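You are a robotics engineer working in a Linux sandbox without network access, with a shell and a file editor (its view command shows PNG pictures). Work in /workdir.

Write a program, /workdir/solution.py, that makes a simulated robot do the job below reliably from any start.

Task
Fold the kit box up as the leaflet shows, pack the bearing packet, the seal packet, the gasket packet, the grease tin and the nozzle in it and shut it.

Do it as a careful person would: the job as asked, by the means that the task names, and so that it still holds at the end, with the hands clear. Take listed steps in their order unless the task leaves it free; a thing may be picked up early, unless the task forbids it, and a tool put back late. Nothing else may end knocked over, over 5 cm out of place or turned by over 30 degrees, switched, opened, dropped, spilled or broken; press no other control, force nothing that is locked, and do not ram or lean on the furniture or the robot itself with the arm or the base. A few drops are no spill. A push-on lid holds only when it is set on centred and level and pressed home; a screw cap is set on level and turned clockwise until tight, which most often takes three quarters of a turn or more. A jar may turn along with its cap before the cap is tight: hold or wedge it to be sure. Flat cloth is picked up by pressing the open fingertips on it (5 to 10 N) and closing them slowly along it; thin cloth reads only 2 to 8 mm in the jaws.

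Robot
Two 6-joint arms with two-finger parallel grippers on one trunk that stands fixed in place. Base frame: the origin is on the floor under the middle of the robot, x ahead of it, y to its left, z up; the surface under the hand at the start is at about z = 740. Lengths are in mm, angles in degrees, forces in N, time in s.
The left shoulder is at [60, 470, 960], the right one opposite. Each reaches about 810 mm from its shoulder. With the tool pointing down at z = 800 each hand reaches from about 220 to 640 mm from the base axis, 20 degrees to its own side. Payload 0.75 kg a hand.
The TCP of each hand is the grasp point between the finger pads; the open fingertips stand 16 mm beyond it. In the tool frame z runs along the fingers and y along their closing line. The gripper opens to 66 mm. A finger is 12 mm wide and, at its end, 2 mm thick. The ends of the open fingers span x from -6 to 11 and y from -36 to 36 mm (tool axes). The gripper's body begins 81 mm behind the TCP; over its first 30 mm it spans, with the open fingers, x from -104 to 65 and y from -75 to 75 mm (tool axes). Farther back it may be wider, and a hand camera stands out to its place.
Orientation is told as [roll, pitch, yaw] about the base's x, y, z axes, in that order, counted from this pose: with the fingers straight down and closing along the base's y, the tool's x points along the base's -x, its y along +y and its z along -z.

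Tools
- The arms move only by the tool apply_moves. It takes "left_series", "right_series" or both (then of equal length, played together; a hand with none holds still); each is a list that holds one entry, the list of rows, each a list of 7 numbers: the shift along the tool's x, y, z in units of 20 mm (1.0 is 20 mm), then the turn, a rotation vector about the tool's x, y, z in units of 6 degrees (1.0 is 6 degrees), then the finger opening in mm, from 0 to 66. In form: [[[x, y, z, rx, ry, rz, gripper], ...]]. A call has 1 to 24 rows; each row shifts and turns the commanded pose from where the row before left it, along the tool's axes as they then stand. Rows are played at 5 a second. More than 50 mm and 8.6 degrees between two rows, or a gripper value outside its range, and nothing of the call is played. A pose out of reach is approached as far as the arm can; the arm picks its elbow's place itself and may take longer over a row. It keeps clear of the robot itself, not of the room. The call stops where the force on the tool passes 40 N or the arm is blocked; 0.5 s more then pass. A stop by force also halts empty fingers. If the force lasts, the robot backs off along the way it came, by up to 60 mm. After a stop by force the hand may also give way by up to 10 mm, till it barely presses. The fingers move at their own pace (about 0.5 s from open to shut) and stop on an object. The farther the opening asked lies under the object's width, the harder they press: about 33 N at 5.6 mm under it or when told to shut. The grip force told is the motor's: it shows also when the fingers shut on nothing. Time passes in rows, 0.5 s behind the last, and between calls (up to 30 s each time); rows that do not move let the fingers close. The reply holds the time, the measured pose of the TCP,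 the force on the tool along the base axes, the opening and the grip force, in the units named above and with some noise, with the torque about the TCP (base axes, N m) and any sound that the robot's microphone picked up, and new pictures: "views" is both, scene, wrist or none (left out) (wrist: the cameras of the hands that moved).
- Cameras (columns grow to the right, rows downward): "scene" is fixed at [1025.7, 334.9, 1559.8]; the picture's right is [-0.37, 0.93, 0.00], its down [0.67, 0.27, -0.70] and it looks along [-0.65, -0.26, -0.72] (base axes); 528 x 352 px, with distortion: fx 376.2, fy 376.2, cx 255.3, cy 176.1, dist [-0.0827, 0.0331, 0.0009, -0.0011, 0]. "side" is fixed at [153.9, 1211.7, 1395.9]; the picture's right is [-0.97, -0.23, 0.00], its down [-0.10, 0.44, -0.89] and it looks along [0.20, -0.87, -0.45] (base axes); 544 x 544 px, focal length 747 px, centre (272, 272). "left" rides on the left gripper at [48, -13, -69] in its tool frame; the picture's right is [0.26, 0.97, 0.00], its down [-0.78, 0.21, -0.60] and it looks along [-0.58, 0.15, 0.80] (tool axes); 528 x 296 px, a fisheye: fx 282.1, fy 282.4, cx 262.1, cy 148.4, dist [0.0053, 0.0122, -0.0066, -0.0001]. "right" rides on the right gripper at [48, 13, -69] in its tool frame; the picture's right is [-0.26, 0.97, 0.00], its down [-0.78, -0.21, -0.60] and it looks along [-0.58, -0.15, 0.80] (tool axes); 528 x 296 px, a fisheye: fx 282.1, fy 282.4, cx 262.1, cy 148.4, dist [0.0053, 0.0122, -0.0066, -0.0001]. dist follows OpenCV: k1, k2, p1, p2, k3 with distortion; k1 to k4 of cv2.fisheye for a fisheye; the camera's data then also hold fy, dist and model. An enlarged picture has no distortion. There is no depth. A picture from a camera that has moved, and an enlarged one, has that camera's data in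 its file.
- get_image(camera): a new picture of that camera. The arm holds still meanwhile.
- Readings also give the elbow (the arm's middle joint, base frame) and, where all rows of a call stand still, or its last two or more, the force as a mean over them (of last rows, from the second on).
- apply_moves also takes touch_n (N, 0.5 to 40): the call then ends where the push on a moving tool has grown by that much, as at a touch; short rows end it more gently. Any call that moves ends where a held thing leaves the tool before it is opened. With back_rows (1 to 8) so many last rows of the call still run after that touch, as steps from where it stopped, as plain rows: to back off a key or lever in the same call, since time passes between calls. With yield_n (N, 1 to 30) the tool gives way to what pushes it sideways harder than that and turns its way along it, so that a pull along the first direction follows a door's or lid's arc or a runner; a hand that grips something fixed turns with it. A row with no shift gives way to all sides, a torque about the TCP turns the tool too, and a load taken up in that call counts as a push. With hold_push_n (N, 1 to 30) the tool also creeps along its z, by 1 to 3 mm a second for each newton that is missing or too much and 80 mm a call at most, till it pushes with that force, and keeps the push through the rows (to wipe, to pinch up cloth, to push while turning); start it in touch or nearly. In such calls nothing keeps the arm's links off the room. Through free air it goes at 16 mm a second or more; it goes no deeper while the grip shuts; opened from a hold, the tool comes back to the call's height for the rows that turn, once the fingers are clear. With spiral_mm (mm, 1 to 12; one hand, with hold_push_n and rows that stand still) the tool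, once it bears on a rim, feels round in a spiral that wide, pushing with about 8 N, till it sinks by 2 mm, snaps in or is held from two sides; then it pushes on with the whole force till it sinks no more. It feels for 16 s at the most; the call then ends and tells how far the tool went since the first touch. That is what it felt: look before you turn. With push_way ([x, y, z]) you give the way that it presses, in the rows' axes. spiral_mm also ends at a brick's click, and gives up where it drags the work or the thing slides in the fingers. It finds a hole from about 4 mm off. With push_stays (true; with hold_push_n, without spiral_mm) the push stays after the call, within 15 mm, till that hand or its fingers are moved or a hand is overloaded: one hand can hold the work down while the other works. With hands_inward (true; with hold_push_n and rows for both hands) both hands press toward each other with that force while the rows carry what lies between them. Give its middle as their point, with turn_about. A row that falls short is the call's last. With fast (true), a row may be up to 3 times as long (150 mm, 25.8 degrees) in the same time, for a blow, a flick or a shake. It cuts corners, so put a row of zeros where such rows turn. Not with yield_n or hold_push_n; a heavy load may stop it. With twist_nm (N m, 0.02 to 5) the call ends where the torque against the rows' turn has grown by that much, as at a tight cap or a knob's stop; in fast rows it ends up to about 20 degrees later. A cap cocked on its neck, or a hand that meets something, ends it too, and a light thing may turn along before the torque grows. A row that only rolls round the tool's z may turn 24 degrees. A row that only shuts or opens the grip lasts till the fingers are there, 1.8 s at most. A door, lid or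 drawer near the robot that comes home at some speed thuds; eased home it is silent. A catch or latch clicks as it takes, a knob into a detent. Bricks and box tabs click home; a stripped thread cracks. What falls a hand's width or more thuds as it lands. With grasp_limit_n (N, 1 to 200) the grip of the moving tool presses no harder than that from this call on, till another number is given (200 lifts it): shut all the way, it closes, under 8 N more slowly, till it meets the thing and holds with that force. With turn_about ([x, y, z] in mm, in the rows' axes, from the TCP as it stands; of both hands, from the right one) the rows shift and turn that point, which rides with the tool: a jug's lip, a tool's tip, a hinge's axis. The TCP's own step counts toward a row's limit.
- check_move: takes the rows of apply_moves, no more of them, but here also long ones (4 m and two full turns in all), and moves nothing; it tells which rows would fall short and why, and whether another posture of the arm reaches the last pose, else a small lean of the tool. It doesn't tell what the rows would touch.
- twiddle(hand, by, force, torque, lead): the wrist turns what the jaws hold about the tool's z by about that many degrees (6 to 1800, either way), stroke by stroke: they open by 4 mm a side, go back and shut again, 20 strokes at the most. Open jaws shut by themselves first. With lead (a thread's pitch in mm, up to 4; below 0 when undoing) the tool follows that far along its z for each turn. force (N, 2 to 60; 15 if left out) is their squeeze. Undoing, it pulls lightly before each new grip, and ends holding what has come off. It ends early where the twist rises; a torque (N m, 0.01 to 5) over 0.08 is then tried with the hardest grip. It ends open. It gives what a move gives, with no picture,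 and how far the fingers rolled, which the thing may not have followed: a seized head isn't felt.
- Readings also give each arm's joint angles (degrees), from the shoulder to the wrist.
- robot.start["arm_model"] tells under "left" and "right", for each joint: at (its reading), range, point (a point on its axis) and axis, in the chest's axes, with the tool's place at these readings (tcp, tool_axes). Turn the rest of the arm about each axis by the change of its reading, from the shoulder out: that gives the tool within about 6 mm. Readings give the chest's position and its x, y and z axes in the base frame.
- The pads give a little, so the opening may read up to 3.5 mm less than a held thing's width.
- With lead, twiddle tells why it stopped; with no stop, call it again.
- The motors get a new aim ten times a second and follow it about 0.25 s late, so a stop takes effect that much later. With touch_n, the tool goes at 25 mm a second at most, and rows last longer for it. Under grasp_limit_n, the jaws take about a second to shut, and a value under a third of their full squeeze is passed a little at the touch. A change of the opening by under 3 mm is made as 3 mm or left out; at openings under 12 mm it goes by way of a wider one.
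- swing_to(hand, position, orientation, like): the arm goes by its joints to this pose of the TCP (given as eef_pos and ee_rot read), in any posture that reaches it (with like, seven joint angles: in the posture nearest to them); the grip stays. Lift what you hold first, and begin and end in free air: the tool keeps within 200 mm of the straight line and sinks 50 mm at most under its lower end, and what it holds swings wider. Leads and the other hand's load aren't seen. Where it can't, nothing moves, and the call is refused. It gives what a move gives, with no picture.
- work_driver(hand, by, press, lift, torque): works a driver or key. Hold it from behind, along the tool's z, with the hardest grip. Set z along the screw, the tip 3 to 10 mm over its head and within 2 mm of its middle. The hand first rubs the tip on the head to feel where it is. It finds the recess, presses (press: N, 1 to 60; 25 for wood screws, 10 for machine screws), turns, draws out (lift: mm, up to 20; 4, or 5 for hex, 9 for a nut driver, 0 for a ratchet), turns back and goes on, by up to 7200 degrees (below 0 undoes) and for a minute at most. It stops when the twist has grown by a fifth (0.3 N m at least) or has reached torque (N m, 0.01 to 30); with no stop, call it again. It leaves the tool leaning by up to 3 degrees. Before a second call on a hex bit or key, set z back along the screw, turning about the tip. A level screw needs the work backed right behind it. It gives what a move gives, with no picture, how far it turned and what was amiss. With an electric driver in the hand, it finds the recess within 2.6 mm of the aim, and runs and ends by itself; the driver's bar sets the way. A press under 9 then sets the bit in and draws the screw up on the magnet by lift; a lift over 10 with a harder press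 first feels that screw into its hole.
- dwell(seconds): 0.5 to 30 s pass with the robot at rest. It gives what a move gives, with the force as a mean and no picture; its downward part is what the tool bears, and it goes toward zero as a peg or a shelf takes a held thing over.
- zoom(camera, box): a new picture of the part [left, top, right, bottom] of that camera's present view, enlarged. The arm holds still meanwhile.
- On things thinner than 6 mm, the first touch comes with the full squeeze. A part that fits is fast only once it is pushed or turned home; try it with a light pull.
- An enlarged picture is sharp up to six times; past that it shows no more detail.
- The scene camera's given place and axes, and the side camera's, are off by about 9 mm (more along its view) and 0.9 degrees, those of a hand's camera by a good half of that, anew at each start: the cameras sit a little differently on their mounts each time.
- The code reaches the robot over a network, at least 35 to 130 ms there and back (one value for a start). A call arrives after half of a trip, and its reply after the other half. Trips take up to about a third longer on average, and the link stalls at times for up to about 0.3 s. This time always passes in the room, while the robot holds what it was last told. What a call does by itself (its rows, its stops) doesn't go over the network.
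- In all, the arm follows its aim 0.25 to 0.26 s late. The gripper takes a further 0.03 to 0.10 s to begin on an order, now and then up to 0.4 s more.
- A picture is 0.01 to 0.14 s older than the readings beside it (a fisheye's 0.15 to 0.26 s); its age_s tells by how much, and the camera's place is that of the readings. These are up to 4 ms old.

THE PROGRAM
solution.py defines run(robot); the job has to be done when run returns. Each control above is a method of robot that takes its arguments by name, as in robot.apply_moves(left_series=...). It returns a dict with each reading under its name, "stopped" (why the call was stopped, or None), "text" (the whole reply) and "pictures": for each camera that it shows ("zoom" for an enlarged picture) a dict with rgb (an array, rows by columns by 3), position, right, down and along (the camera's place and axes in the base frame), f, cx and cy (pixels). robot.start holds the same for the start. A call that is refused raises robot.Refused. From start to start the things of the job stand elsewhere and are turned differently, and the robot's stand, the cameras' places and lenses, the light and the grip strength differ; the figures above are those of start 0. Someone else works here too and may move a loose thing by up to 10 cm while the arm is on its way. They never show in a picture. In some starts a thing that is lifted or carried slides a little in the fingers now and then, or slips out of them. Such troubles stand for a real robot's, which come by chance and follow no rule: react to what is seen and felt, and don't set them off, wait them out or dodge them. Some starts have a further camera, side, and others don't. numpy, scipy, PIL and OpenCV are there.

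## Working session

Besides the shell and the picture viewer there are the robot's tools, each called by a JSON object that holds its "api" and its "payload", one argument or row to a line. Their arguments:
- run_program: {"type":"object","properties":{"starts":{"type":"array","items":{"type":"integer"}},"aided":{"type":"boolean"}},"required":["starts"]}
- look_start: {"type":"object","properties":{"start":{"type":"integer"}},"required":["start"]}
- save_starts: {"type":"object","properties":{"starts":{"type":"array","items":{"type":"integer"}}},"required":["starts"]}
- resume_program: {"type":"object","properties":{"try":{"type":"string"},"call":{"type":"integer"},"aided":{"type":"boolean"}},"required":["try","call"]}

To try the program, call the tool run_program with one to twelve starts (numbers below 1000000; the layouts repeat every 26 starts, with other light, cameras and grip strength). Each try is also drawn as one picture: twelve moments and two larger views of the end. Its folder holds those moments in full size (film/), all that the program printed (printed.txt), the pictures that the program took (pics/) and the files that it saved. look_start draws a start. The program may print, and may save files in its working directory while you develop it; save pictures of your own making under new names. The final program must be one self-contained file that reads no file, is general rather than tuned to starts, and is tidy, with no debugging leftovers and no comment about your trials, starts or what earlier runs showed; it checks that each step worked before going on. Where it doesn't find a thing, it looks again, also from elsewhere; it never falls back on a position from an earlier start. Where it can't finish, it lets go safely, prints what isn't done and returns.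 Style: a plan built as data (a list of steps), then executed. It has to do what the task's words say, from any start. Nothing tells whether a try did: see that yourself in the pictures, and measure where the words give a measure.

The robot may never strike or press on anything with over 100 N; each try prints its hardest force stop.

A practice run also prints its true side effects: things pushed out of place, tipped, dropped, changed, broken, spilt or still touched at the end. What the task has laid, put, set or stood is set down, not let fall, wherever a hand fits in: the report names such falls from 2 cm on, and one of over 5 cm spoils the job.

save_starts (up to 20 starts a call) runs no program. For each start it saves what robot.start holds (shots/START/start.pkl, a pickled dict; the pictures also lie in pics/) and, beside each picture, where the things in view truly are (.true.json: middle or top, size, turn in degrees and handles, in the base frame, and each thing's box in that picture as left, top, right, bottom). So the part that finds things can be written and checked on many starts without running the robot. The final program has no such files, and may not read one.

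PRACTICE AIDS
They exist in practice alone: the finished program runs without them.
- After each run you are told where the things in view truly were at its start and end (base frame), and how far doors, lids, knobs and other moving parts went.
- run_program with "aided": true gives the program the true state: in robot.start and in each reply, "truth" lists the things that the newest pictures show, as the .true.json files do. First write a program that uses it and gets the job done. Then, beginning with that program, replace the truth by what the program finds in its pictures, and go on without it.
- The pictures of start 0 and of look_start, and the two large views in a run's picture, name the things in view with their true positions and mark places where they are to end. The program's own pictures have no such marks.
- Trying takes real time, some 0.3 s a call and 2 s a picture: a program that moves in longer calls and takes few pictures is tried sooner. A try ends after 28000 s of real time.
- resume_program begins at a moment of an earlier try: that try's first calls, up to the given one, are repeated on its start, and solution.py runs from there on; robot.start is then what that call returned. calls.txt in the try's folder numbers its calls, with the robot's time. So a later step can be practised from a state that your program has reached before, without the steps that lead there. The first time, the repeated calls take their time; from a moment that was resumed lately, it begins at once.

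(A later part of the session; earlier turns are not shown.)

{"api": "run_program", "payload": {
  "starts": [3,4,6,8,9,11,12,13],
  "aided": true
}}

```text
start 3: the program ran to its end; ended at 2639 s after 1207 calls; force stops 2, the hardest at 48 N; side effects: none; picture: runs/063_start3/film.png
truly, at the start (base frame, mm): kit box middle [424.0, 19.0, 741.0], turned -178.0 degrees; bearing packet middle [369.0, 285.0, 754.0], turned 129.0 degrees; kit box inside top [424.0, 18.0, 743.0], turned -178.0 degrees; seal packet middle [592.0, 396.0, 753.0], turned -67.0 degrees; gasket packet middle [522.0, 373.0, 749.0], turned -116.0 degrees; grease tin middle [415.0, -393.0, 751.0], turned -133.0 degrees; nozzle middle [500.0, -419.0, 755.0], turned 162.0 degrees; kit box inner wall middle [419.0, 178.0, 741.0], turned to 0.0 degrees (shut 90.0, open 0.0); kit box wall top middle [420.0, 151.0, 741.0], turned to -0.0 degrees (shut 90.0, open 0.0); kit box front wall middle [421.0, 125.0, 741.0], turned to -0.0 degrees (shut 90.0, open 0.0); kit box right front ear middle [311.0, 124.0, 741.0], turned to -0.0 degrees (shut 90.0, open 0.0); kit box left front ear middle [531.0, 130.0, 741.0], turned to -0.0 degrees (shut 90.0, open 0.0); kit box right back ear middle [317.0, -88.0, 741.0], turned to 0.0 degrees (shut 90.0, open 0.0); kit box right lid wing middle [330.0, -192.0, 741.0], turned to 0.0 degrees (shut 90.0, open 0.0); kit box right side middle [314.0, 16.0, 741.0], turned to 0.0 degrees (shut 90.0, open 0.0); kit box back wall middle [427.0, -86.0, 741.0], turned to -0.0 degrees (shut 90.0, open 0.0)
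truly, at the end (base frame, mm): kit box middle [414.0, 26.0, 741.0], turned 172.0 degrees; bearing packet middle [367.0, 50.0, 757.0], turned 172.0 degrees; kit box inside top [414.0, 24.0, 743.0], turned 172.0 degrees; seal packet middle [423.0, 45.0, 756.0], turned -98.0 degrees; gasket packet middle [475.0, 35.0, 752.0], turned -96.0 degrees; grease tin middle [379.0, -8.0, 754.0], turned -74.0 degrees; nozzle middle [442.0, -12.0, 758.0], turned -114.0 degrees; kit box right front ear middle [368.0, 111.0, 765.0], turned to 89.6 degrees (shut 90.0, open 0.0); kit box wall top middle [425.0, 104.0, 789.0], turned to 87.9 degrees (shut 90.0, open 0.0); kit box front wall middle [425.0, 107.0, 765.0], turned to 89.4 degrees (shut 90.0, open 0.0); kit box inner wall middle [424.0, 100.0, 766.0], turned to 91.2 degrees (shut 90.0, open 0.0); kit box lid flap middle [424.0, 95.0, 763.0], turned to 84.6 degrees (shut 90.0, open 0.0); kit box left front ear middle [482.0, 96.0, 765.0], turned to 89.6 degrees (shut 90.0, open 0.0); kit box right back ear middle [344.0, -44.0, 765.0], turned to 89.4 degrees (shut 90.0, open 0.0); kit box back wall middle [403.0, -56.0, 765.0], turned to 87.4 degrees (shut 90.0, open 0.0); kit box right side middle [329.0, 37.0, 765.0], turned to 89.7 degrees (shut 90.0, open 0.0)
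truly, parts that move: kit box inner wall turns from 90 (shut) to 0 (open) degrees: 0 at the start, -0.1 to 154.5 on the way, 91.2 at the end; kit box wall top turns from 90 (shut) to 0 (open) degrees: -0 at the start, -0.2 to 89.4 on the way, 87.9 at the end; kit box front wall turns from 90 (shut) to 0 (open) degrees: -0 at the start, -2.5 to 90.7 on the way, 89.4 at the end; kit box right front ear turns from 90 (shut) to 0 (open) degrees: -0 at the start, -24.7 to 167.5 on the way, 89.6 at the end; kit box left front ear turns from 90 (shut) to 0 (open) degrees: -0 at the start, -7.6 to 169 on the way, 89.6 at the end; kit box right back ear turns from 90 (shut) to 0 (open) degrees: 0 at the start, -25.1 to 167.1 on the way, 89.4 at the end; kit box right lid wing turns from 90 (shut) to 0 (open) degrees: 0 at the start, 0 to 157.2 on the way, 87.8 at the end; kit box right side turns from 90 (shut) to 0 (open) degrees: 0 at the start, 0 to 146.7 on the way, 89.7 at the end
fold the wall top and the inner wall down till the tabs click: the inner wall hasn't come down over the ears
fold the wall top and the inner wall down till the tabs click: the inner wall hasn't come down over the ears
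fold the wall top and the inner wall down till the tabs click: the inner wall hasn't come down over the ears
The box is folded, packed and shut.

start 4: the program ran to its end; ended at 2692 s after 1265 calls; force stops 2, the hardest at 44 N; side effects: none; picture: runs/063_start4/film.png
truly, at the start (base frame, mm): kit box middle [395.0, 112.0, 741.0], turned 149.0 degrees; bearing packet middle [508.0, 351.0, 754.0], turned -82.0 degrees; kit box inside top [394.0, 110.0, 743.0], turned 149.0 degrees; seal packet middle [455.0, 434.0, 753.0], turned -51.0 degrees; gasket packet middle [272.0, 361.0, 749.0], turned 143.0 degrees; grease tin middle [447.0, -289.0, 751.0], turned -39.0 degrees; nozzle middle [287.0, -249.0, 755.0], turned 161.0 degrees; kit box lid middle [288.0, -64.0, 741.0], turned to 0.0 degrees (shut 90.0, open 0.0); kit box left lid wing middle [371.0, -118.0, 741.0], turned to 0.0 degrees (shut 90.0, open 0.0); kit box back wall middle [340.0, 22.0, 741.0], turned to -0.0 degrees (shut 90.0, open 0.0); kit box left back ear middle [434.0, -35.0, 741.0], turned to 0.0 degrees (shut 90.0, open 0.0); kit box right front ear middle [357.0, 261.0, 741.0], turned to -0.0 degrees (shut 90.0, open 0.0); kit box lid flap middle [238.0, -145.0, 741.0], turned to 0.0 degrees (shut 90.0, open 0.0); kit box inner wall middle [477.0, 247.0, 741.0], turned to 0.0 degrees (shut 90.0, open 0.0); kit box right lid wing middle [201.0, -14.0, 741.0], turned to 0.0 degrees (shut 90.0, open 0.0); kit box wall top middle [464.0, 224.0, 741.0], turned to -0.0 degrees (shut 90.0, open 0.0)
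truly, at the end (base frame, mm): kit box middle [403.0, 4.0, 741.0], turned 179.0 degrees; bearing packet middle [357.0, 21.0, 757.0], turned -91.0 degrees; kit box inside top [403.0, 2.0, 743.0], turned 179.0 degrees; seal packet middle [412.0, 26.0, 756.0], turned -92.0 degrees; gasket packet middle [460.0, 20.0, 752.0], turned 90.0 degrees; grease tin middle [370.0, -33.0, 754.0], turned 13.0 degrees; nozzle middle [429.0, -32.0, 758.0], turned -156.0 degrees; kit box right front ear middle [347.0, 83.0, 765.0], turned to 89.6 degrees (shut 90.0, open 0.0); kit box wall top middle [405.0, 82.0, 789.0], turned to 81.5 degrees (shut 90.0, open 0.0); kit box right back ear middle [341.0, -74.0, 765.0], turned to 89.4 degrees (shut 90.0, open 0.0); kit box back wall middle [401.0, -79.0, 765.0], turned to 87.5 degrees (shut 90.0, open 0.0); kit box front wall middle [405.0, 85.0, 765.0], turned to 89.5 degrees (shut 90.0, open 0.0); kit box inner wall middle [404.0, 78.0, 766.0], turned to 97.5 degrees (shut 90.0, open 0.0); kit box lid flap middle [404.0, 74.0, 763.0], turned to 84.7 degrees (shut 90.0, open 0.0); kit box left back ear middle [462.0, -76.0, 765.0], turned to 89.4 degrees (shut 90.0, open 0.0); kit box left front ear middle [462.0, 81.0, 765.0], turned to 89.6 degrees (shut 90.0, open 0.0)
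truly, parts that move: kit box lid turns from 90 (shut) to 0 (open) degrees: 0 at the start, -0.6 to 95 on the way, 95 at the end; kit box left lid wing turns from 90 (shut) to 0 (open) degrees: 0 at the start, 0 to 162.5 on the way, 93 at the end; kit box back wall turns from 90 (shut) to 0 (open) degrees: -0 at the start, -2.1 to 87.5 on the way, 87.5 at the end; kit box left back ear turns from 90 (shut) to 0 (open) degrees: 0 at the start, -9.3 to 170.5 on the way, 89.4 at the end; kit box right front ear turns from 90 (shut) to 0 (open) degrees: -0 at the start, -19.7 to 165.8 on the way, 89.6 at the end; kit box lid flap turns from 90 (shut) to 0 (open) degrees: 0 at the start, 0 to 137.1 on the way, 84.7 at the end; kit box inner wall turns from 90 (shut) to 0 (open) degrees: 0 at the start, 0 to 154.4 on the way, 97.5 at the end; kit box right lid wing turns from 90 (shut) to 0 (open) degrees: 0 at the start, 0 to 156.4 on the way, 87.8 at the end
fold the wall top and the inner wall down till the tabs click: the tabs haven't clicked
The box is folded, packed and shut.

start 6: the program ran to its end; ended at 2946 s after 1319 calls; force stops 2, the hardest at 46 N; side effects: none; picture: runs/063_start6/film.png
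truly, at the start (base frame, mm): kit box middle [417.0, 29.0, 741.0], turned -178.0 degrees; bearing packet middle [303.0, 379.0, 754.0], turned 88.0 degrees; kit box inside top [417.0, 27.0, 743.0], turned -178.0 degrees; seal packet middle [483.0, 292.0, 753.0], turned -178.0 degrees; gasket packet middle [298.0, 456.0, 749.0], turned -98.0 degrees; grease tin middle [280.0, -314.0, 751.0], turned 73.0 degrees; nozzle middle [444.0, -349.0, 755.0], turned 8.0 degrees; kit box inner wall middle [412.0, 187.0, 741.0], turned to 0.0 degrees (shut 90.0, open 0.0); kit box wall top middle [413.0, 161.0, 741.0], turned to -0.0 degrees (shut 90.0, open 0.0); kit box front wall middle [414.0, 134.0, 741.0], turned to -0.0 degrees (shut 90.0, open 0.0); kit box right front ear middle [304.0, 133.0, 741.0], turned to -0.0 degrees (shut 90.0, open 0.0); kit box right back ear middle [310.0, -79.0, 741.0], turned to 0.0 degrees (shut 90.0, open 0.0); kit box left front ear middle [524.0, 139.0, 741.0], turned to -0.0 degrees (shut 90.0, open 0.0); kit box right side middle [307.0, 25.0, 741.0], turned to 0.0 degrees (shut 90.0, open 0.0); kit box right lid wing middle [323.0, -183.0, 741.0], turned to 0.0 degrees (shut 90.0, open 0.0); kit box back wall middle [420.0, -77.0, 741.0], turned to -0.0 degrees (shut 90.0, open 0.0)
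truly, at the end (base frame, mm): kit box middle [481.0, 136.0, 741.0], turned 159.0 degrees; bearing packet middle [444.0, 177.0, 757.0], turned 163.0 degrees; kit box inside top [480.0, 134.0, 743.0], turned 159.0 degrees; seal packet middle [489.0, 154.0, 756.0], turned 157.0 degrees; gasket packet middle [548.0, 160.0, 752.0], turned -112.0 degrees; grease tin middle [446.0, 130.0, 754.0], turned 106.0 degrees; nozzle middle [530.0, 120.0, 758.0], turned 122.0 degrees; kit box right front ear middle [456.0, 230.0, 765.0], turned to 89.6 degrees (shut 90.0, open 0.0); kit box right side middle [400.0, 167.0, 765.0], turned to 89.7 degrees (shut 90.0, open 0.0); kit box wall top middle [510.0, 209.0, 789.0], turned to 88.9 degrees (shut 90.0, open 0.0); kit box right lid wing middle [374.0, 87.0, 855.0], turned to 89.5 degrees (shut 90.0, open 0.0); kit box front wall middle [511.0, 212.0, 765.0], turned to 89.4 degrees (shut 90.0, open 0.0); kit box inner wall middle [508.0, 205.0, 765.0], turned to 90.2 degrees (shut 90.0, open 0.0); kit box lid flap middle [453.0, 65.0, 937.0], turned to 62.2 degrees (shut 90.0, open 0.0); kit box right back ear middle [396.0, 84.0, 765.0], turned to 87.4 degrees (shut 90.0, open 0.0); kit box left front ear middle [563.0, 188.0, 765.0], turned to 89.6 degrees (shut 90.0, open 0.0)
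truly, parts that move: kit box inner wall turns from 90 (shut) to 0 (open) degrees: 0 at the start, 0 to 154.5 on the way, 90.2 at the end; kit box wall top turns from 90 (shut) to 0 (open) degrees: -0 at the start, -0.3 to 90.7 on the way, 88.9 at the end; kit box front wall turns from 90 (shut) to 0 (open) degrees: -0 at the start, -4.1 to 90.7 on the way, 89.4 at the end; kit box right front ear turns from 90 (shut) to 0 (open) degrees: -0 at the start, -25.4 to 165.9 on the way, 89.6 at the end; kit box right back ear turns from 90 (shut) to 0 (open) degrees: 0 at the start, -25.8 to 167.9 on the way, 87.4 at the end; kit box left front ear turns from 90 (shut) to 0 (open) degrees: -0 at the start, -8.4 to 169.9 on the way, 89.6 at the end; kit box right side turns from 90 (shut) to 0 (open) degrees: 0 at the start, 0 to 147 on the way, 89.7 at the end; kit box right lid wing turns from 90 (shut) to 0 (open) degrees: 0 at the start, 0 to 163.8 on the way, 89.5 at the end
crease the lid flap: the right hand can't reach [405.  88. 759.]
crease the lid flap: stopped in row 2 (left hand): the arm was blocked (hand on the other arm); the commanded pose is now the measured one
shut the lid: the lid isn't shut
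shut the lid: the flap doesn't go in
shut the lid: the right hand can't reach [463. 168. 862.]
shut the lid: the right hand can't reach [464. 166. 862.]
Not done: shut the lid; take the hands clear

start 8: the program ran to its end; ended at 1716 s after 801 calls; force stops 0; side effects: none; picture: runs/063_start8/film.png
truly, at the start (base frame, mm): kit box middle [424.0, 88.0, 741.0], turned -172.0 degrees; bearing packet middle [319.0, 383.0, 754.0], turned -29.0 degrees; kit box inside top [424.0, 87.0, 743.0], turned -172.0 degrees; seal packet middle [433.0, 351.0, 753.0], turned 106.0 degrees; gasket packet middle [527.0, 358.0, 749.0], turned 113.0 degrees; grease tin middle [358.0, -279.0, 751.0], turned 91.0 degrees; nozzle middle [441.0, -342.0, 755.0], turned -123.0 degrees; kit box right back ear middle [330.0, -31.0, 741.0], turned to 0.0 degrees (shut 90.0, open 0.0); kit box right lid wing middle [354.0, -132.0, 741.0], turned to 0.0 degrees (shut 90.0, open 0.0); kit box wall top middle [405.0, 219.0, 741.0], turned to -0.0 degrees (shut 90.0, open 0.0); kit box inner wall middle [401.0, 245.0, 741.0], turned to 0.0 degrees (shut 90.0, open 0.0); kit box front wall middle [409.0, 192.0, 741.0], turned to -0.0 degrees (shut 90.0, open 0.0); kit box right front ear middle [299.0, 179.0, 741.0], turned to -0.0 degrees (shut 90.0, open 0.0); kit box right side middle [315.0, 73.0, 741.0], turned to 0.0 degrees (shut 90.0, open 0.0); kit box back wall middle [439.0, -16.0, 741.0], turned to -0.0 degrees (shut 90.0, open 0.0); kit box lid middle [453.0, -115.0, 741.0], turned to 0.0 degrees (shut 90.0, open 0.0)
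truly, at the end (base frame, mm): kit box middle [393.0, -3.0, 742.0], turned 180.0 degrees; bearing packet middle [319.0, 383.0, 754.0], turned -29.0 degrees; kit box inside top [393.0, -4.0, 743.0], turned 180.0 degrees; seal packet middle [433.0, 351.0, 753.0], turned 106.0 degrees; gasket packet middle [527.0, 358.0, 749.0], turned 113.0 degrees; grease tin middle [345.0, -460.0, 751.0], turned 60.0 degrees; nozzle middle [435.0, -418.0, 755.0], turned -133.0 degrees; kit box lid flap middle [391.0, -303.0, 742.0], turned to 0.1 degrees (shut 90.0, open 0.0); kit box right lid wing middle [292.0, -210.0, 742.0], turned to 0.1 degrees (shut 90.0, open 0.0); kit box lid middle [392.0, -208.0, 742.0], turned to -0.0 degrees (shut 90.0, open 0.0); kit box left lid wing middle [492.0, -212.0, 742.0], turned to 1.2 degrees (shut 90.0, open 0.0); kit box wall top middle [394.0, 117.0, 774.0], turned to 11.1 degrees (shut 90.0, open 0.0); kit box inner wall middle [394.0, 103.0, 793.0], turned to 83.3 degrees (shut 90.0, open 0.0); kit box right back ear middle [331.0, -82.0, 767.0], turned to 87.1 degrees (shut 90.0, open 0.0); kit box back wall middle [392.0, -108.0, 742.0], turned to 0.0 degrees (shut 90.0, open 0.0); kit box right front ear middle [334.0, 77.0, 767.0], turned to 87.8 degrees (shut 90.0, open 0.0)
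truly, parts that move: kit box right back ear turns from 90 (shut) to 0 (open) degrees: 0 at the start, -22.3 to 166 on the way, 87.1 at the end; kit box right lid wing turns from 90 (shut) to 0 (open) degrees: 0 at the start, 0 to 0.1 on the way, 0.1 at the end; kit box wall top turns from 90 (shut) to 0 (open) degrees: -0 at the start, -0.2 to 25.4 on the way, 11.1 at the end; kit box inner wall turns from 90 (shut) to 0 (open) degrees: 0 at the start, 0 to 154.5 on the way, 83.3 at the end; kit box front wall turns from 90 (shut) to 0 (open) degrees: -0 at the start, -1.8 to 83.1 on the way, 39.7 at the end; kit box right front ear turns from 90 (shut) to 0 (open) degrees: -0 at the start, -21.9 to 169.4 on the way, 87.8 at the end; kit box right side turns from 90 (shut) to 0 (open) degrees: 0 at the start, 0 to 145.9 on the way, 85.7 at the end; kit box back wall turns from 90 (shut) to 0 (open) degrees: -0 at the start, -4.4 to 15.7 on the way, 0 at the end
fold the wall top and the inner wall down till the tabs click: the inner wall hasn't come down over the ears
fold the wall top and the inner wall down till the tabs click: the inner wall hasn't come down over the ears
fold the wall top and the inner wall down till the tabs click: the inner wall hasn't come down over the ears
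fold the wall top and the inner wall down till the tabs click: the inner wall hasn't come down over the ears
Not done: fold the wall top and the inner wall down till the tabs click; crease the lid flap; crease the near wing; crease the far wing; fold the back wall up; pack the bearing packet; pack the seal packet; pack the gasket packet; pack the grease tin; pack the nozzle; shut the lid; take the hands clear

start 9: the program ran to its end; ended at 2158 s after 948 calls; force stops 2, the hardest at 49 N; side effects: none; picture: runs/063_start9/film.png
truly, at the start (base frame, mm): kit box middle [497.0, -33.0, 741.0], turned -177.0 degrees; bearing packet middle [509.0, 336.0, 754.0], turned 117.0 degrees; kit box inside top [497.0, -35.0, 743.0], turned -177.0 degrees; seal packet middle [373.0, 320.0, 753.0], turned 123.0 degrees; gasket packet middle [474.0, 425.0, 749.0], turned -56.0 degrees; grease tin middle [565.0, -466.0, 751.0], turned -12.0 degrees; nozzle middle [446.0, -521.0, 755.0], turned -81.0 degrees; kit box right front ear middle [382.0, 69.0, 741.0], turned to -0.0 degrees (shut 90.0, open 0.0); kit box right back ear middle [393.0, -143.0, 741.0], turned to 0.0 degrees (shut 90.0, open 0.0); kit box right lid wing middle [408.0, -246.0, 741.0], turned to 0.0 degrees (shut 90.0, open 0.0); kit box inner wall middle [489.0, 125.0, 741.0], turned to 0.0 degrees (shut 90.0, open 0.0); kit box wall top middle [490.0, 99.0, 741.0], turned to -0.0 degrees (shut 90.0, open 0.0); kit box front wall middle [492.0, 72.0, 741.0], turned to -0.0 degrees (shut 90.0, open 0.0); kit box right side middle [387.0, -39.0, 741.0], turned to 0.0 degrees (shut 90.0, open 0.0); kit box back wall middle [503.0, -138.0, 741.0], turned to -0.0 degrees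 (shut 90.0, open 0.0); kit box lid middle [508.0, -238.0, 741.0], turned to 0.0 degrees (shut 90.0, open 0.0)
truly, at the end (base frame, mm): kit box middle [357.0, 7.0, 741.0], turned 179.0 degrees; bearing packet middle [328.0, 25.0, 766.0], turned 89.0 degrees; kit box inside top [357.0, 6.0, 743.0], turned 179.0 degrees; seal packet middle [364.0, 30.0, 756.0], turned 88.0 degrees; gasket packet middle [474.0, 425.0, 749.0], turned -56.0 degrees; grease tin middle [565.0, -466.0, 751.0], turned -12.0 degrees; nozzle middle [446.0, -521.0, 755.0], turned -81.0 degrees; kit box lid flap middle [352.0, -211.0, 898.0], turned to 64.7 degrees (shut 90.0, open 0.0); kit box right lid wing middle [270.0, -152.0, 840.0], turned to 85.1 degrees (shut 90.0, open 0.0); kit box lid middle [353.0, -165.0, 825.0], turned to 9.1 degrees (shut 90.0, open 0.0); kit box left lid wing middle [436.0, -156.0, 840.0], turned to 87.7 degrees (shut 90.0, open 0.0); kit box wall top middle [359.0, 86.0, 789.0], turned to 82.4 degrees (shut 90.0, open 0.0); kit box right front ear middle [301.0, 87.0, 766.0], turned to 89.6 degrees (shut 90.0, open 0.0); kit box back wall middle [355.0, -93.0, 756.0], turned to 37.0 degrees (shut 90.0, open 0.0); kit box front wall middle [359.0, 89.0, 765.0], turned to 89.4 degrees (shut 90.0, open 0.0); kit box right back ear middle [295.0, -71.0, 765.0], turned to 87.3 degrees (shut 90.0, open 0.0)
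truly, parts that move: kit box right front ear turns from 90 (shut) to 0 (open) degrees: -0 at the start, -21.6 to 165 on the way, 89.6 at the end; kit box right back ear turns from 90 (shut) to 0 (open) degrees: 0 at the start, -22 to 167.6 on the way, 87.3 at the end; kit box right lid wing turns from 90 (shut) to 0 (open) degrees: 0 at the start, 0 to 154.8 on the way, 85.1 at the end; kit box inner wall turns from 90 (shut) to 0 (open) degrees: 0 at the start, 0 to 154.5 on the way, 96.6 at the end; kit box wall top turns from 90 (shut) to 0 (open) degrees: -0 at the start, -0.2 to 83.5 on the way, 82.4 at the end; kit box front wall turns from 90 (shut) to 0 (open) degrees: -0 at the start, -2.7 to 90.7 on the way, 89.4 at the end; kit box right side turns from 90 (shut) to 0 (open) degrees: 0 at the start, 0 to 145.9 on the way, 89 at the end; kit box back wall turns from 90 (shut) to 0 (open) degrees: -0 at the start, -3 to 38.1 on the way, 37 at the end
pack the seal packet: the seal packet isn't in the box
pack the seal packet: the left hand can't reach [387.  22. 792.]
pack the seal packet: the seal packet isn't in the box
pack the seal packet: the seal packet isn't in the box
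Not done: pack the seal packet; pack the gasket packet; pack the grease tin; pack the nozzle; shut the lid; take the hands clear

start 11: the program ran to its end; ended at 2502 s after 1115 calls; force stops 2, the hardest at 49 N; side effects: kit box flap is still touched; picture: runs/063_start11/film.png
truly, at the start (base frame, mm): kit box middle [427.0, 133.0, 741.0], turned -164.0 degrees; bearing packet middle [450.0, 354.0, 754.0], turned 106.0 degrees; kit box inside top [428.0, 132.0, 743.0], turned -164.0 degrees; seal packet middle [593.0, 314.0, 753.0], turned -76.0 degrees; gasket packet middle [666.0, 351.0, 749.0], turned 122.0 degrees; grease tin middle [291.0, -223.0, 751.0], turned 92.0 degrees; nozzle middle [391.0, -281.0, 755.0], turned -132.0 degrees; kit box right back ear middle [350.0, 3.0, 741.0], turned to 0.0 degrees (shut 90.0, open 0.0); kit box right lid wing middle [388.0, -94.0, 741.0], turned to 0.0 degrees (shut 90.0, open 0.0); kit box wall top middle [391.0, 261.0, 741.0], turned to -0.0 degrees (shut 90.0, open 0.0); kit box inner wall middle [384.0, 286.0, 741.0], turned to 0.0 degrees (shut 90.0, open 0.0); kit box front wall middle [398.0, 235.0, 741.0], turned to -0.0 degrees (shut 90.0, open 0.0); kit box back wall middle [456.0, 32.0, 741.0], turned to -0.0 degrees (shut 90.0, open 0.0); kit box left front ear middle [504.0, 267.0, 741.0], turned to -0.0 degrees (shut 90.0, open 0.0); kit box lid middle [483.0, -64.0, 741.0], turned to 0.0 degrees (shut 90.0, open 0.0); kit box right side middle [321.0, 103.0, 741.0], turned to 0.0 degrees (shut 90.0, open 0.0)
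truly, at the end (base frame, mm): kit box middle [327.0, 466.0, 741.0], turned 173.0 degrees; bearing packet middle [271.0, 455.0, 757.0], turned 95.0 degrees; kit box inside top [327.0, 464.0, 743.0], turned 173.0 degrees; seal packet middle [325.0, 432.0, 756.0], turned -63.0 degrees; gasket packet middle [381.0, 408.0, 752.0], turned 91.0 degrees; grease tin middle [287.0, 412.0, 754.0], turned 133.0 degrees; nozzle middle [345.0, 400.0, 758.0], turned -84.0 degrees; kit box lid flap middle [313.0, 351.0, 934.0], turned to 66.7 degrees (shut 90.0, open 0.0); kit box right lid wing middle [233.0, 369.0, 853.0], turned to 91.9 degrees (shut 90.0, open 0.0); kit box lid middle [312.0, 342.0, 848.0], turned to 43.6 degrees (shut 90.0, open 0.0); kit box left lid wing middle [397.0, 349.0, 853.0], turned to 85.4 degrees (shut 90.0, open 0.0); kit box right back ear middle [257.0, 393.0, 766.0], turned to 84.3 degrees (shut 90.0, open 0.0); kit box back wall middle [315.0, 367.0, 757.0], turned to 40.7 degrees (shut 90.0, open 0.0); kit box left back ear middle [378.0, 379.0, 765.0], turned to 85.2 degrees (shut 90.0, open 0.0); kit box right side middle [240.0, 476.0, 765.0], turned to 88.3 degrees (shut 90.0, open 0.0); kit box wall top middle [336.0, 544.0, 789.0], turned to 74.8 degrees (shut 90.0, open 0.0)
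truly, parts that move: kit box right back ear turns from 90 (shut) to 0 (open) degrees: 0 at the start, -16.3 to 166.4 on the way, 84.3 at the end; kit box right lid wing turns from 90 (shut) to 0 (open) degrees: 0 at the start, 0 to 163.9 on the way, 91.9 at the end; kit box wall top turns from 90 (shut) to 0 (open) degrees: -0 at the start, -0.3 to 87.3 on the way, 74.8 at the end; kit box inner wall turns from 90 (shut) to 0 (open) degrees: 0 at the start, 0 to 154.5 on the way, 104 at the end; kit box front wall turns from 90 (shut) to 0 (open) degrees: -0 at the start, -2.1 to 90.7 on the way, 89.6 at the end; kit box back wall turns from 90 (shut) to 0 (open) degrees: -0 at the start, -4.2 to 91.5 on the way, 40.7 at the end; kit box left front ear turns from 90 (shut) to 0 (open) degrees: -0 at the start, -7.9 to 168.9 on the way, 89.6 at the end; kit box lid turns from 90 (shut) to 0 (open) degrees: 0 at the start, -1.4 to 79.5 on the way, 43.6 at the end
shut the lid: the flap doesn't go in
shut the lid: the box can't be made out
shut the lid: the box can't be made out
shut the lid: the box can't be made out
Not done: shut the lid; take the hands clear

start 12: the program ran to its end; ended at 2958 s after 1365 calls; force stops 2, the hardest at 56 N; side effects: none; picture: runs/063_start12/film.png
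truly, at the start (base frame, mm): kit box middle [464.0, 75.0, 741.0], turned 167.0 degrees; bearing packet middle [339.0, 305.0, 754.0], turned -70.0 degrees; kit box inside top [464.0, 73.0, 743.0], turned 167.0 degrees; seal packet middle [342.0, 458.0, 753.0], turned -95.0 degrees; gasket packet middle [568.0, 330.0, 749.0], turned -163.0 degrees; grease tin middle [405.0, -417.0, 751.0], turned -107.0 degrees; nozzle middle [329.0, -293.0, 755.0], turned 78.0 degrees; kit box right back ear middle [334.0, -2.0, 741.0], turned to 0.0 degrees (shut 90.0, open 0.0); kit box right lid wing middle [320.0, -106.0, 741.0], turned to 0.0 degrees (shut 90.0, open 0.0); kit box back wall middle [441.0, -28.0, 741.0], turned to -0.0 degrees (shut 90.0, open 0.0); kit box lid middle [418.0, -125.0, 741.0], turned to 0.0 degrees (shut 90.0, open 0.0); kit box right front ear middle [381.0, 204.0, 741.0], turned to -0.0 degrees (shut 90.0, open 0.0); kit box right side middle [357.0, 100.0, 741.0], turned to 0.0 degrees (shut 90.0, open 0.0); kit box inner wall middle [500.0, 229.0, 741.0], turned to 0.0 degrees (shut 90.0, open 0.0); kit box wall top middle [494.0, 204.0, 741.0], turned to -0.0 degrees (shut 90.0, open 0.0); kit box lid flap middle [397.0, -218.0, 741.0], turned to 0.0 degrees (shut 90.0, open 0.0)
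truly, at the end (base frame, mm): kit box middle [420.0, 14.0, 741.0], turned 172.0 degrees; bearing packet middle [367.0, 45.0, 757.0], turned -7.0 degrees; kit box inside top [420.0, 12.0, 743.0], turned 172.0 degrees; seal packet middle [427.0, 36.0, 756.0], turned -97.0 degrees; grease tin middle [377.0, -18.0, 754.0], turned -41.0 degrees; nozzle middle [439.0, -32.0, 758.0], turned -177.0 degrees; kit box right front ear middle [374.0, 100.0, 765.0], turned to 89.6 degrees (shut 90.0, open 0.0); kit box wall top middle [431.0, 92.0, 789.0], turned to 86.5 degrees (shut 90.0, open 0.0); kit box front wall middle [432.0, 95.0, 765.0], turned to 89.4 degrees (shut 90.0, open 0.0); kit box inner wall middle [431.0, 88.0, 766.0], turned to 92.6 degrees (shut 90.0, open 0.0); kit box lid flap middle [430.0, 84.0, 763.0], turned to 84.8 degrees (shut 90.0, open 0.0); kit box right back ear middle [349.0, -55.0, 765.0], turned to 89.4 degrees (shut 90.0, open 0.0); kit box back wall middle [408.0, -68.0, 765.0], turned to 87.6 degrees (shut 90.0, open 0.0); kit box left front ear middle [488.0, 83.0, 765.0], turned to 89.6 degrees (shut 90.0, open 0.0); kit box right side middle [334.0, 27.0, 765.0], turned to 89.6 degrees (shut 90.0, open 0.0); kit box left back ear middle [468.0, -72.0, 765.0], turned to 89.4 degrees (shut 90.0, open 0.0)
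truly, parts that move: kit box right back ear turns from 90 (shut) to 0 (open) degrees: 0 at the start, -24.2 to 164.9 on the way, 89.4 at the end; kit box right lid wing turns from 90 (shut) to 0 (open) degrees: 0 at the start, 0 to 158.3 on the way, 87.8 at the end; kit box back wall turns from 90 (shut) to 0 (open) degrees: -0 at the start, -1.4 to 90.5 on the way, 87.6 at the end; kit box lid turns from 90 (shut) to 0 (open) degrees: 0 at the start, -0.9 to 94.9 on the way, 94.9 at the end; kit box right front ear turns from 90 (shut) to 0 (open) degrees: -0 at the start, -23.8 to 166.9 on the way, 89.6 at the end; kit box right side turns from 90 (shut) to 0 (open) degrees: 0 at the start, 0 to 146.4 on the way, 89.6 at the end; kit box inner wall turns from 90 (shut) to 0 (open) degrees: 0 at the start, -0.1 to 154.5 on the way, 92.6 at the end; kit box wall top turns from 90 (shut) to 0 (open) degrees: -0 at the start, -0.6 to 88 on the way, 86.5 at the end
clear the working place: the nozzle has slipped from the fingers
fold the wall top and the inner wall down till the tabs click: stopped in row 3 (left hand): the force on the tool passed its limit at 48 N (the readings are from after the stop); the commanded pose is now the measured one
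The box is folded, packed and shut.

start 13: the program ran to its end; ended at 2214 s after 1005 calls; force stops 5, the hardest at 54 N; side effects: none; picture: runs/063_start13/film.png
truly, at the start (base frame, mm): kit box middle [399.0, 117.0, 741.0], turned -159.0 degrees; bearing packet middle [358.0, 362.0, 754.0], turned 178.0 degrees; kit box inside top [399.0, 115.0, 743.0], turned -159.0 degrees; seal packet middle [492.0, 478.0, 753.0], turned 31.0 degrees; gasket packet middle [659.0, 321.0, 749.0], turned -19.0 degrees; grease tin middle [343.0, -266.0, 751.0], turned 7.0 degrees; nozzle middle [409.0, -373.0, 755.0], turned -114.0 degrees; kit box left front ear middle [464.0, 256.0, 741.0], turned to -0.0 degrees (shut 90.0, open 0.0); kit box inner wall middle [343.0, 265.0, 741.0], turned to 0.0 degrees (shut 90.0, open 0.0); kit box wall top middle [352.0, 240.0, 741.0], turned to -0.0 degrees (shut 90.0, open 0.0); kit box front wall middle [361.0, 215.0, 741.0], turned to -0.0 degrees (shut 90.0, open 0.0); kit box left side middle [502.0, 155.0, 741.0], turned to 0.0 degrees (shut 90.0, open 0.0); kit box right back ear middle [332.0, -20.0, 741.0], turned to 0.0 degrees (shut 90.0, open 0.0); kit box right lid wing middle [378.0, -114.0, 741.0], turned to 0.0 degrees (shut 90.0, open 0.0); kit box right side middle [295.0, 78.0, 741.0], turned to 0.0 degrees (shut 90.0, open 0.0); kit box right front ear middle [258.0, 179.0, 741.0], turned to -0.0 degrees (shut 90.0, open 0.0)
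truly, at the end (base frame, mm): kit box middle [393.0, -7.0, 741.0], turned 176.0 degrees; bearing packet middle [341.0, 15.0, 757.0], turned 176.0 degrees; kit box inside top [393.0, -8.0, 743.0], turned 176.0 degrees; seal packet middle [399.0, 16.0, 756.0], turned -6.0 degrees; gasket packet middle [446.0, 2.0, 752.0], turned -95.0 degrees; grease tin middle [355.0, -45.0, 754.0], turned 72.0 degrees; nozzle middle [417.0, -42.0, 758.0], turned -53.0 degrees; kit box right back ear middle [327.0, -80.0, 765.0], turned to 89.6 degrees (shut 90.0, open 0.0); kit box back wall middle [387.0, -89.0, 765.0], turned to 87.5 degrees (shut 90.0, open 0.0); kit box right front ear middle [341.0, 76.0, 765.0], turned to 89.6 degrees (shut 90.0, open 0.0); kit box wall top middle [399.0, 72.0, 789.0], turned to 79.9 degrees (shut 90.0, open 0.0); kit box front wall middle [399.0, 75.0, 765.0], turned to 89.5 degrees (shut 90.0, open 0.0); kit box left back ear middle [447.0, -89.0, 765.0], turned to 89.6 degrees (shut 90.0, open 0.0); kit box inner wall middle [398.0, 68.0, 767.0], turned to 99.1 degrees (shut 90.0, open 0.0); kit box lid flap middle [398.0, 63.0, 763.0], turned to 84.7 degrees (shut 90.0, open 0.0); kit box left front ear middle [456.0, 67.0, 765.0], turned to 89.6 degrees (shut 90.0, open 0.0)
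truly, parts that move: kit box left front ear turns from 90 (shut) to 0 (open) degrees: -0 at the start, -8.8 to 167.3 on the way, 89.6 at the end; kit box inner wall turns from 90 (shut) to 0 (open) degrees: 0 at the start, 0 to 154.5 on the way, 99.1 at the end; kit box wall top turns from 90 (shut) to 0 (open) degrees: -0 at the start, -0.2 to 81.2 on the way, 79.9 at the end; kit box front wall turns from 90 (shut) to 0 (open) degrees: -0 at the start, -2.9 to 90.7 on the way, 89.5 at the end; kit box left side turns from 90 (shut) to 0 (open) degrees: 0 at the start, 0 to 141.1 on the way, 89.7 at the end; kit box right back ear turns from 90 (shut) to 0 (open) degrees: 0 at the start, -19.7 to 165.1 on the way, 89.6 at the end; kit box right lid wing turns from 90 (shut) to 0 (open) degrees: 0 at the start, 0 to 169.3 on the way, 89.5 at the end; kit box right side turns from 90 (shut) to 0 (open) degrees: 0 at the start, 0 to 145 on the way, 89.7 at the end
crease the near wing: stopped in row 3 (right hand): the force on the tool passed its limit at 47 N (the readings are from after the stop); the commanded pose is now the measured one
The box is folded, packed and shut.
```

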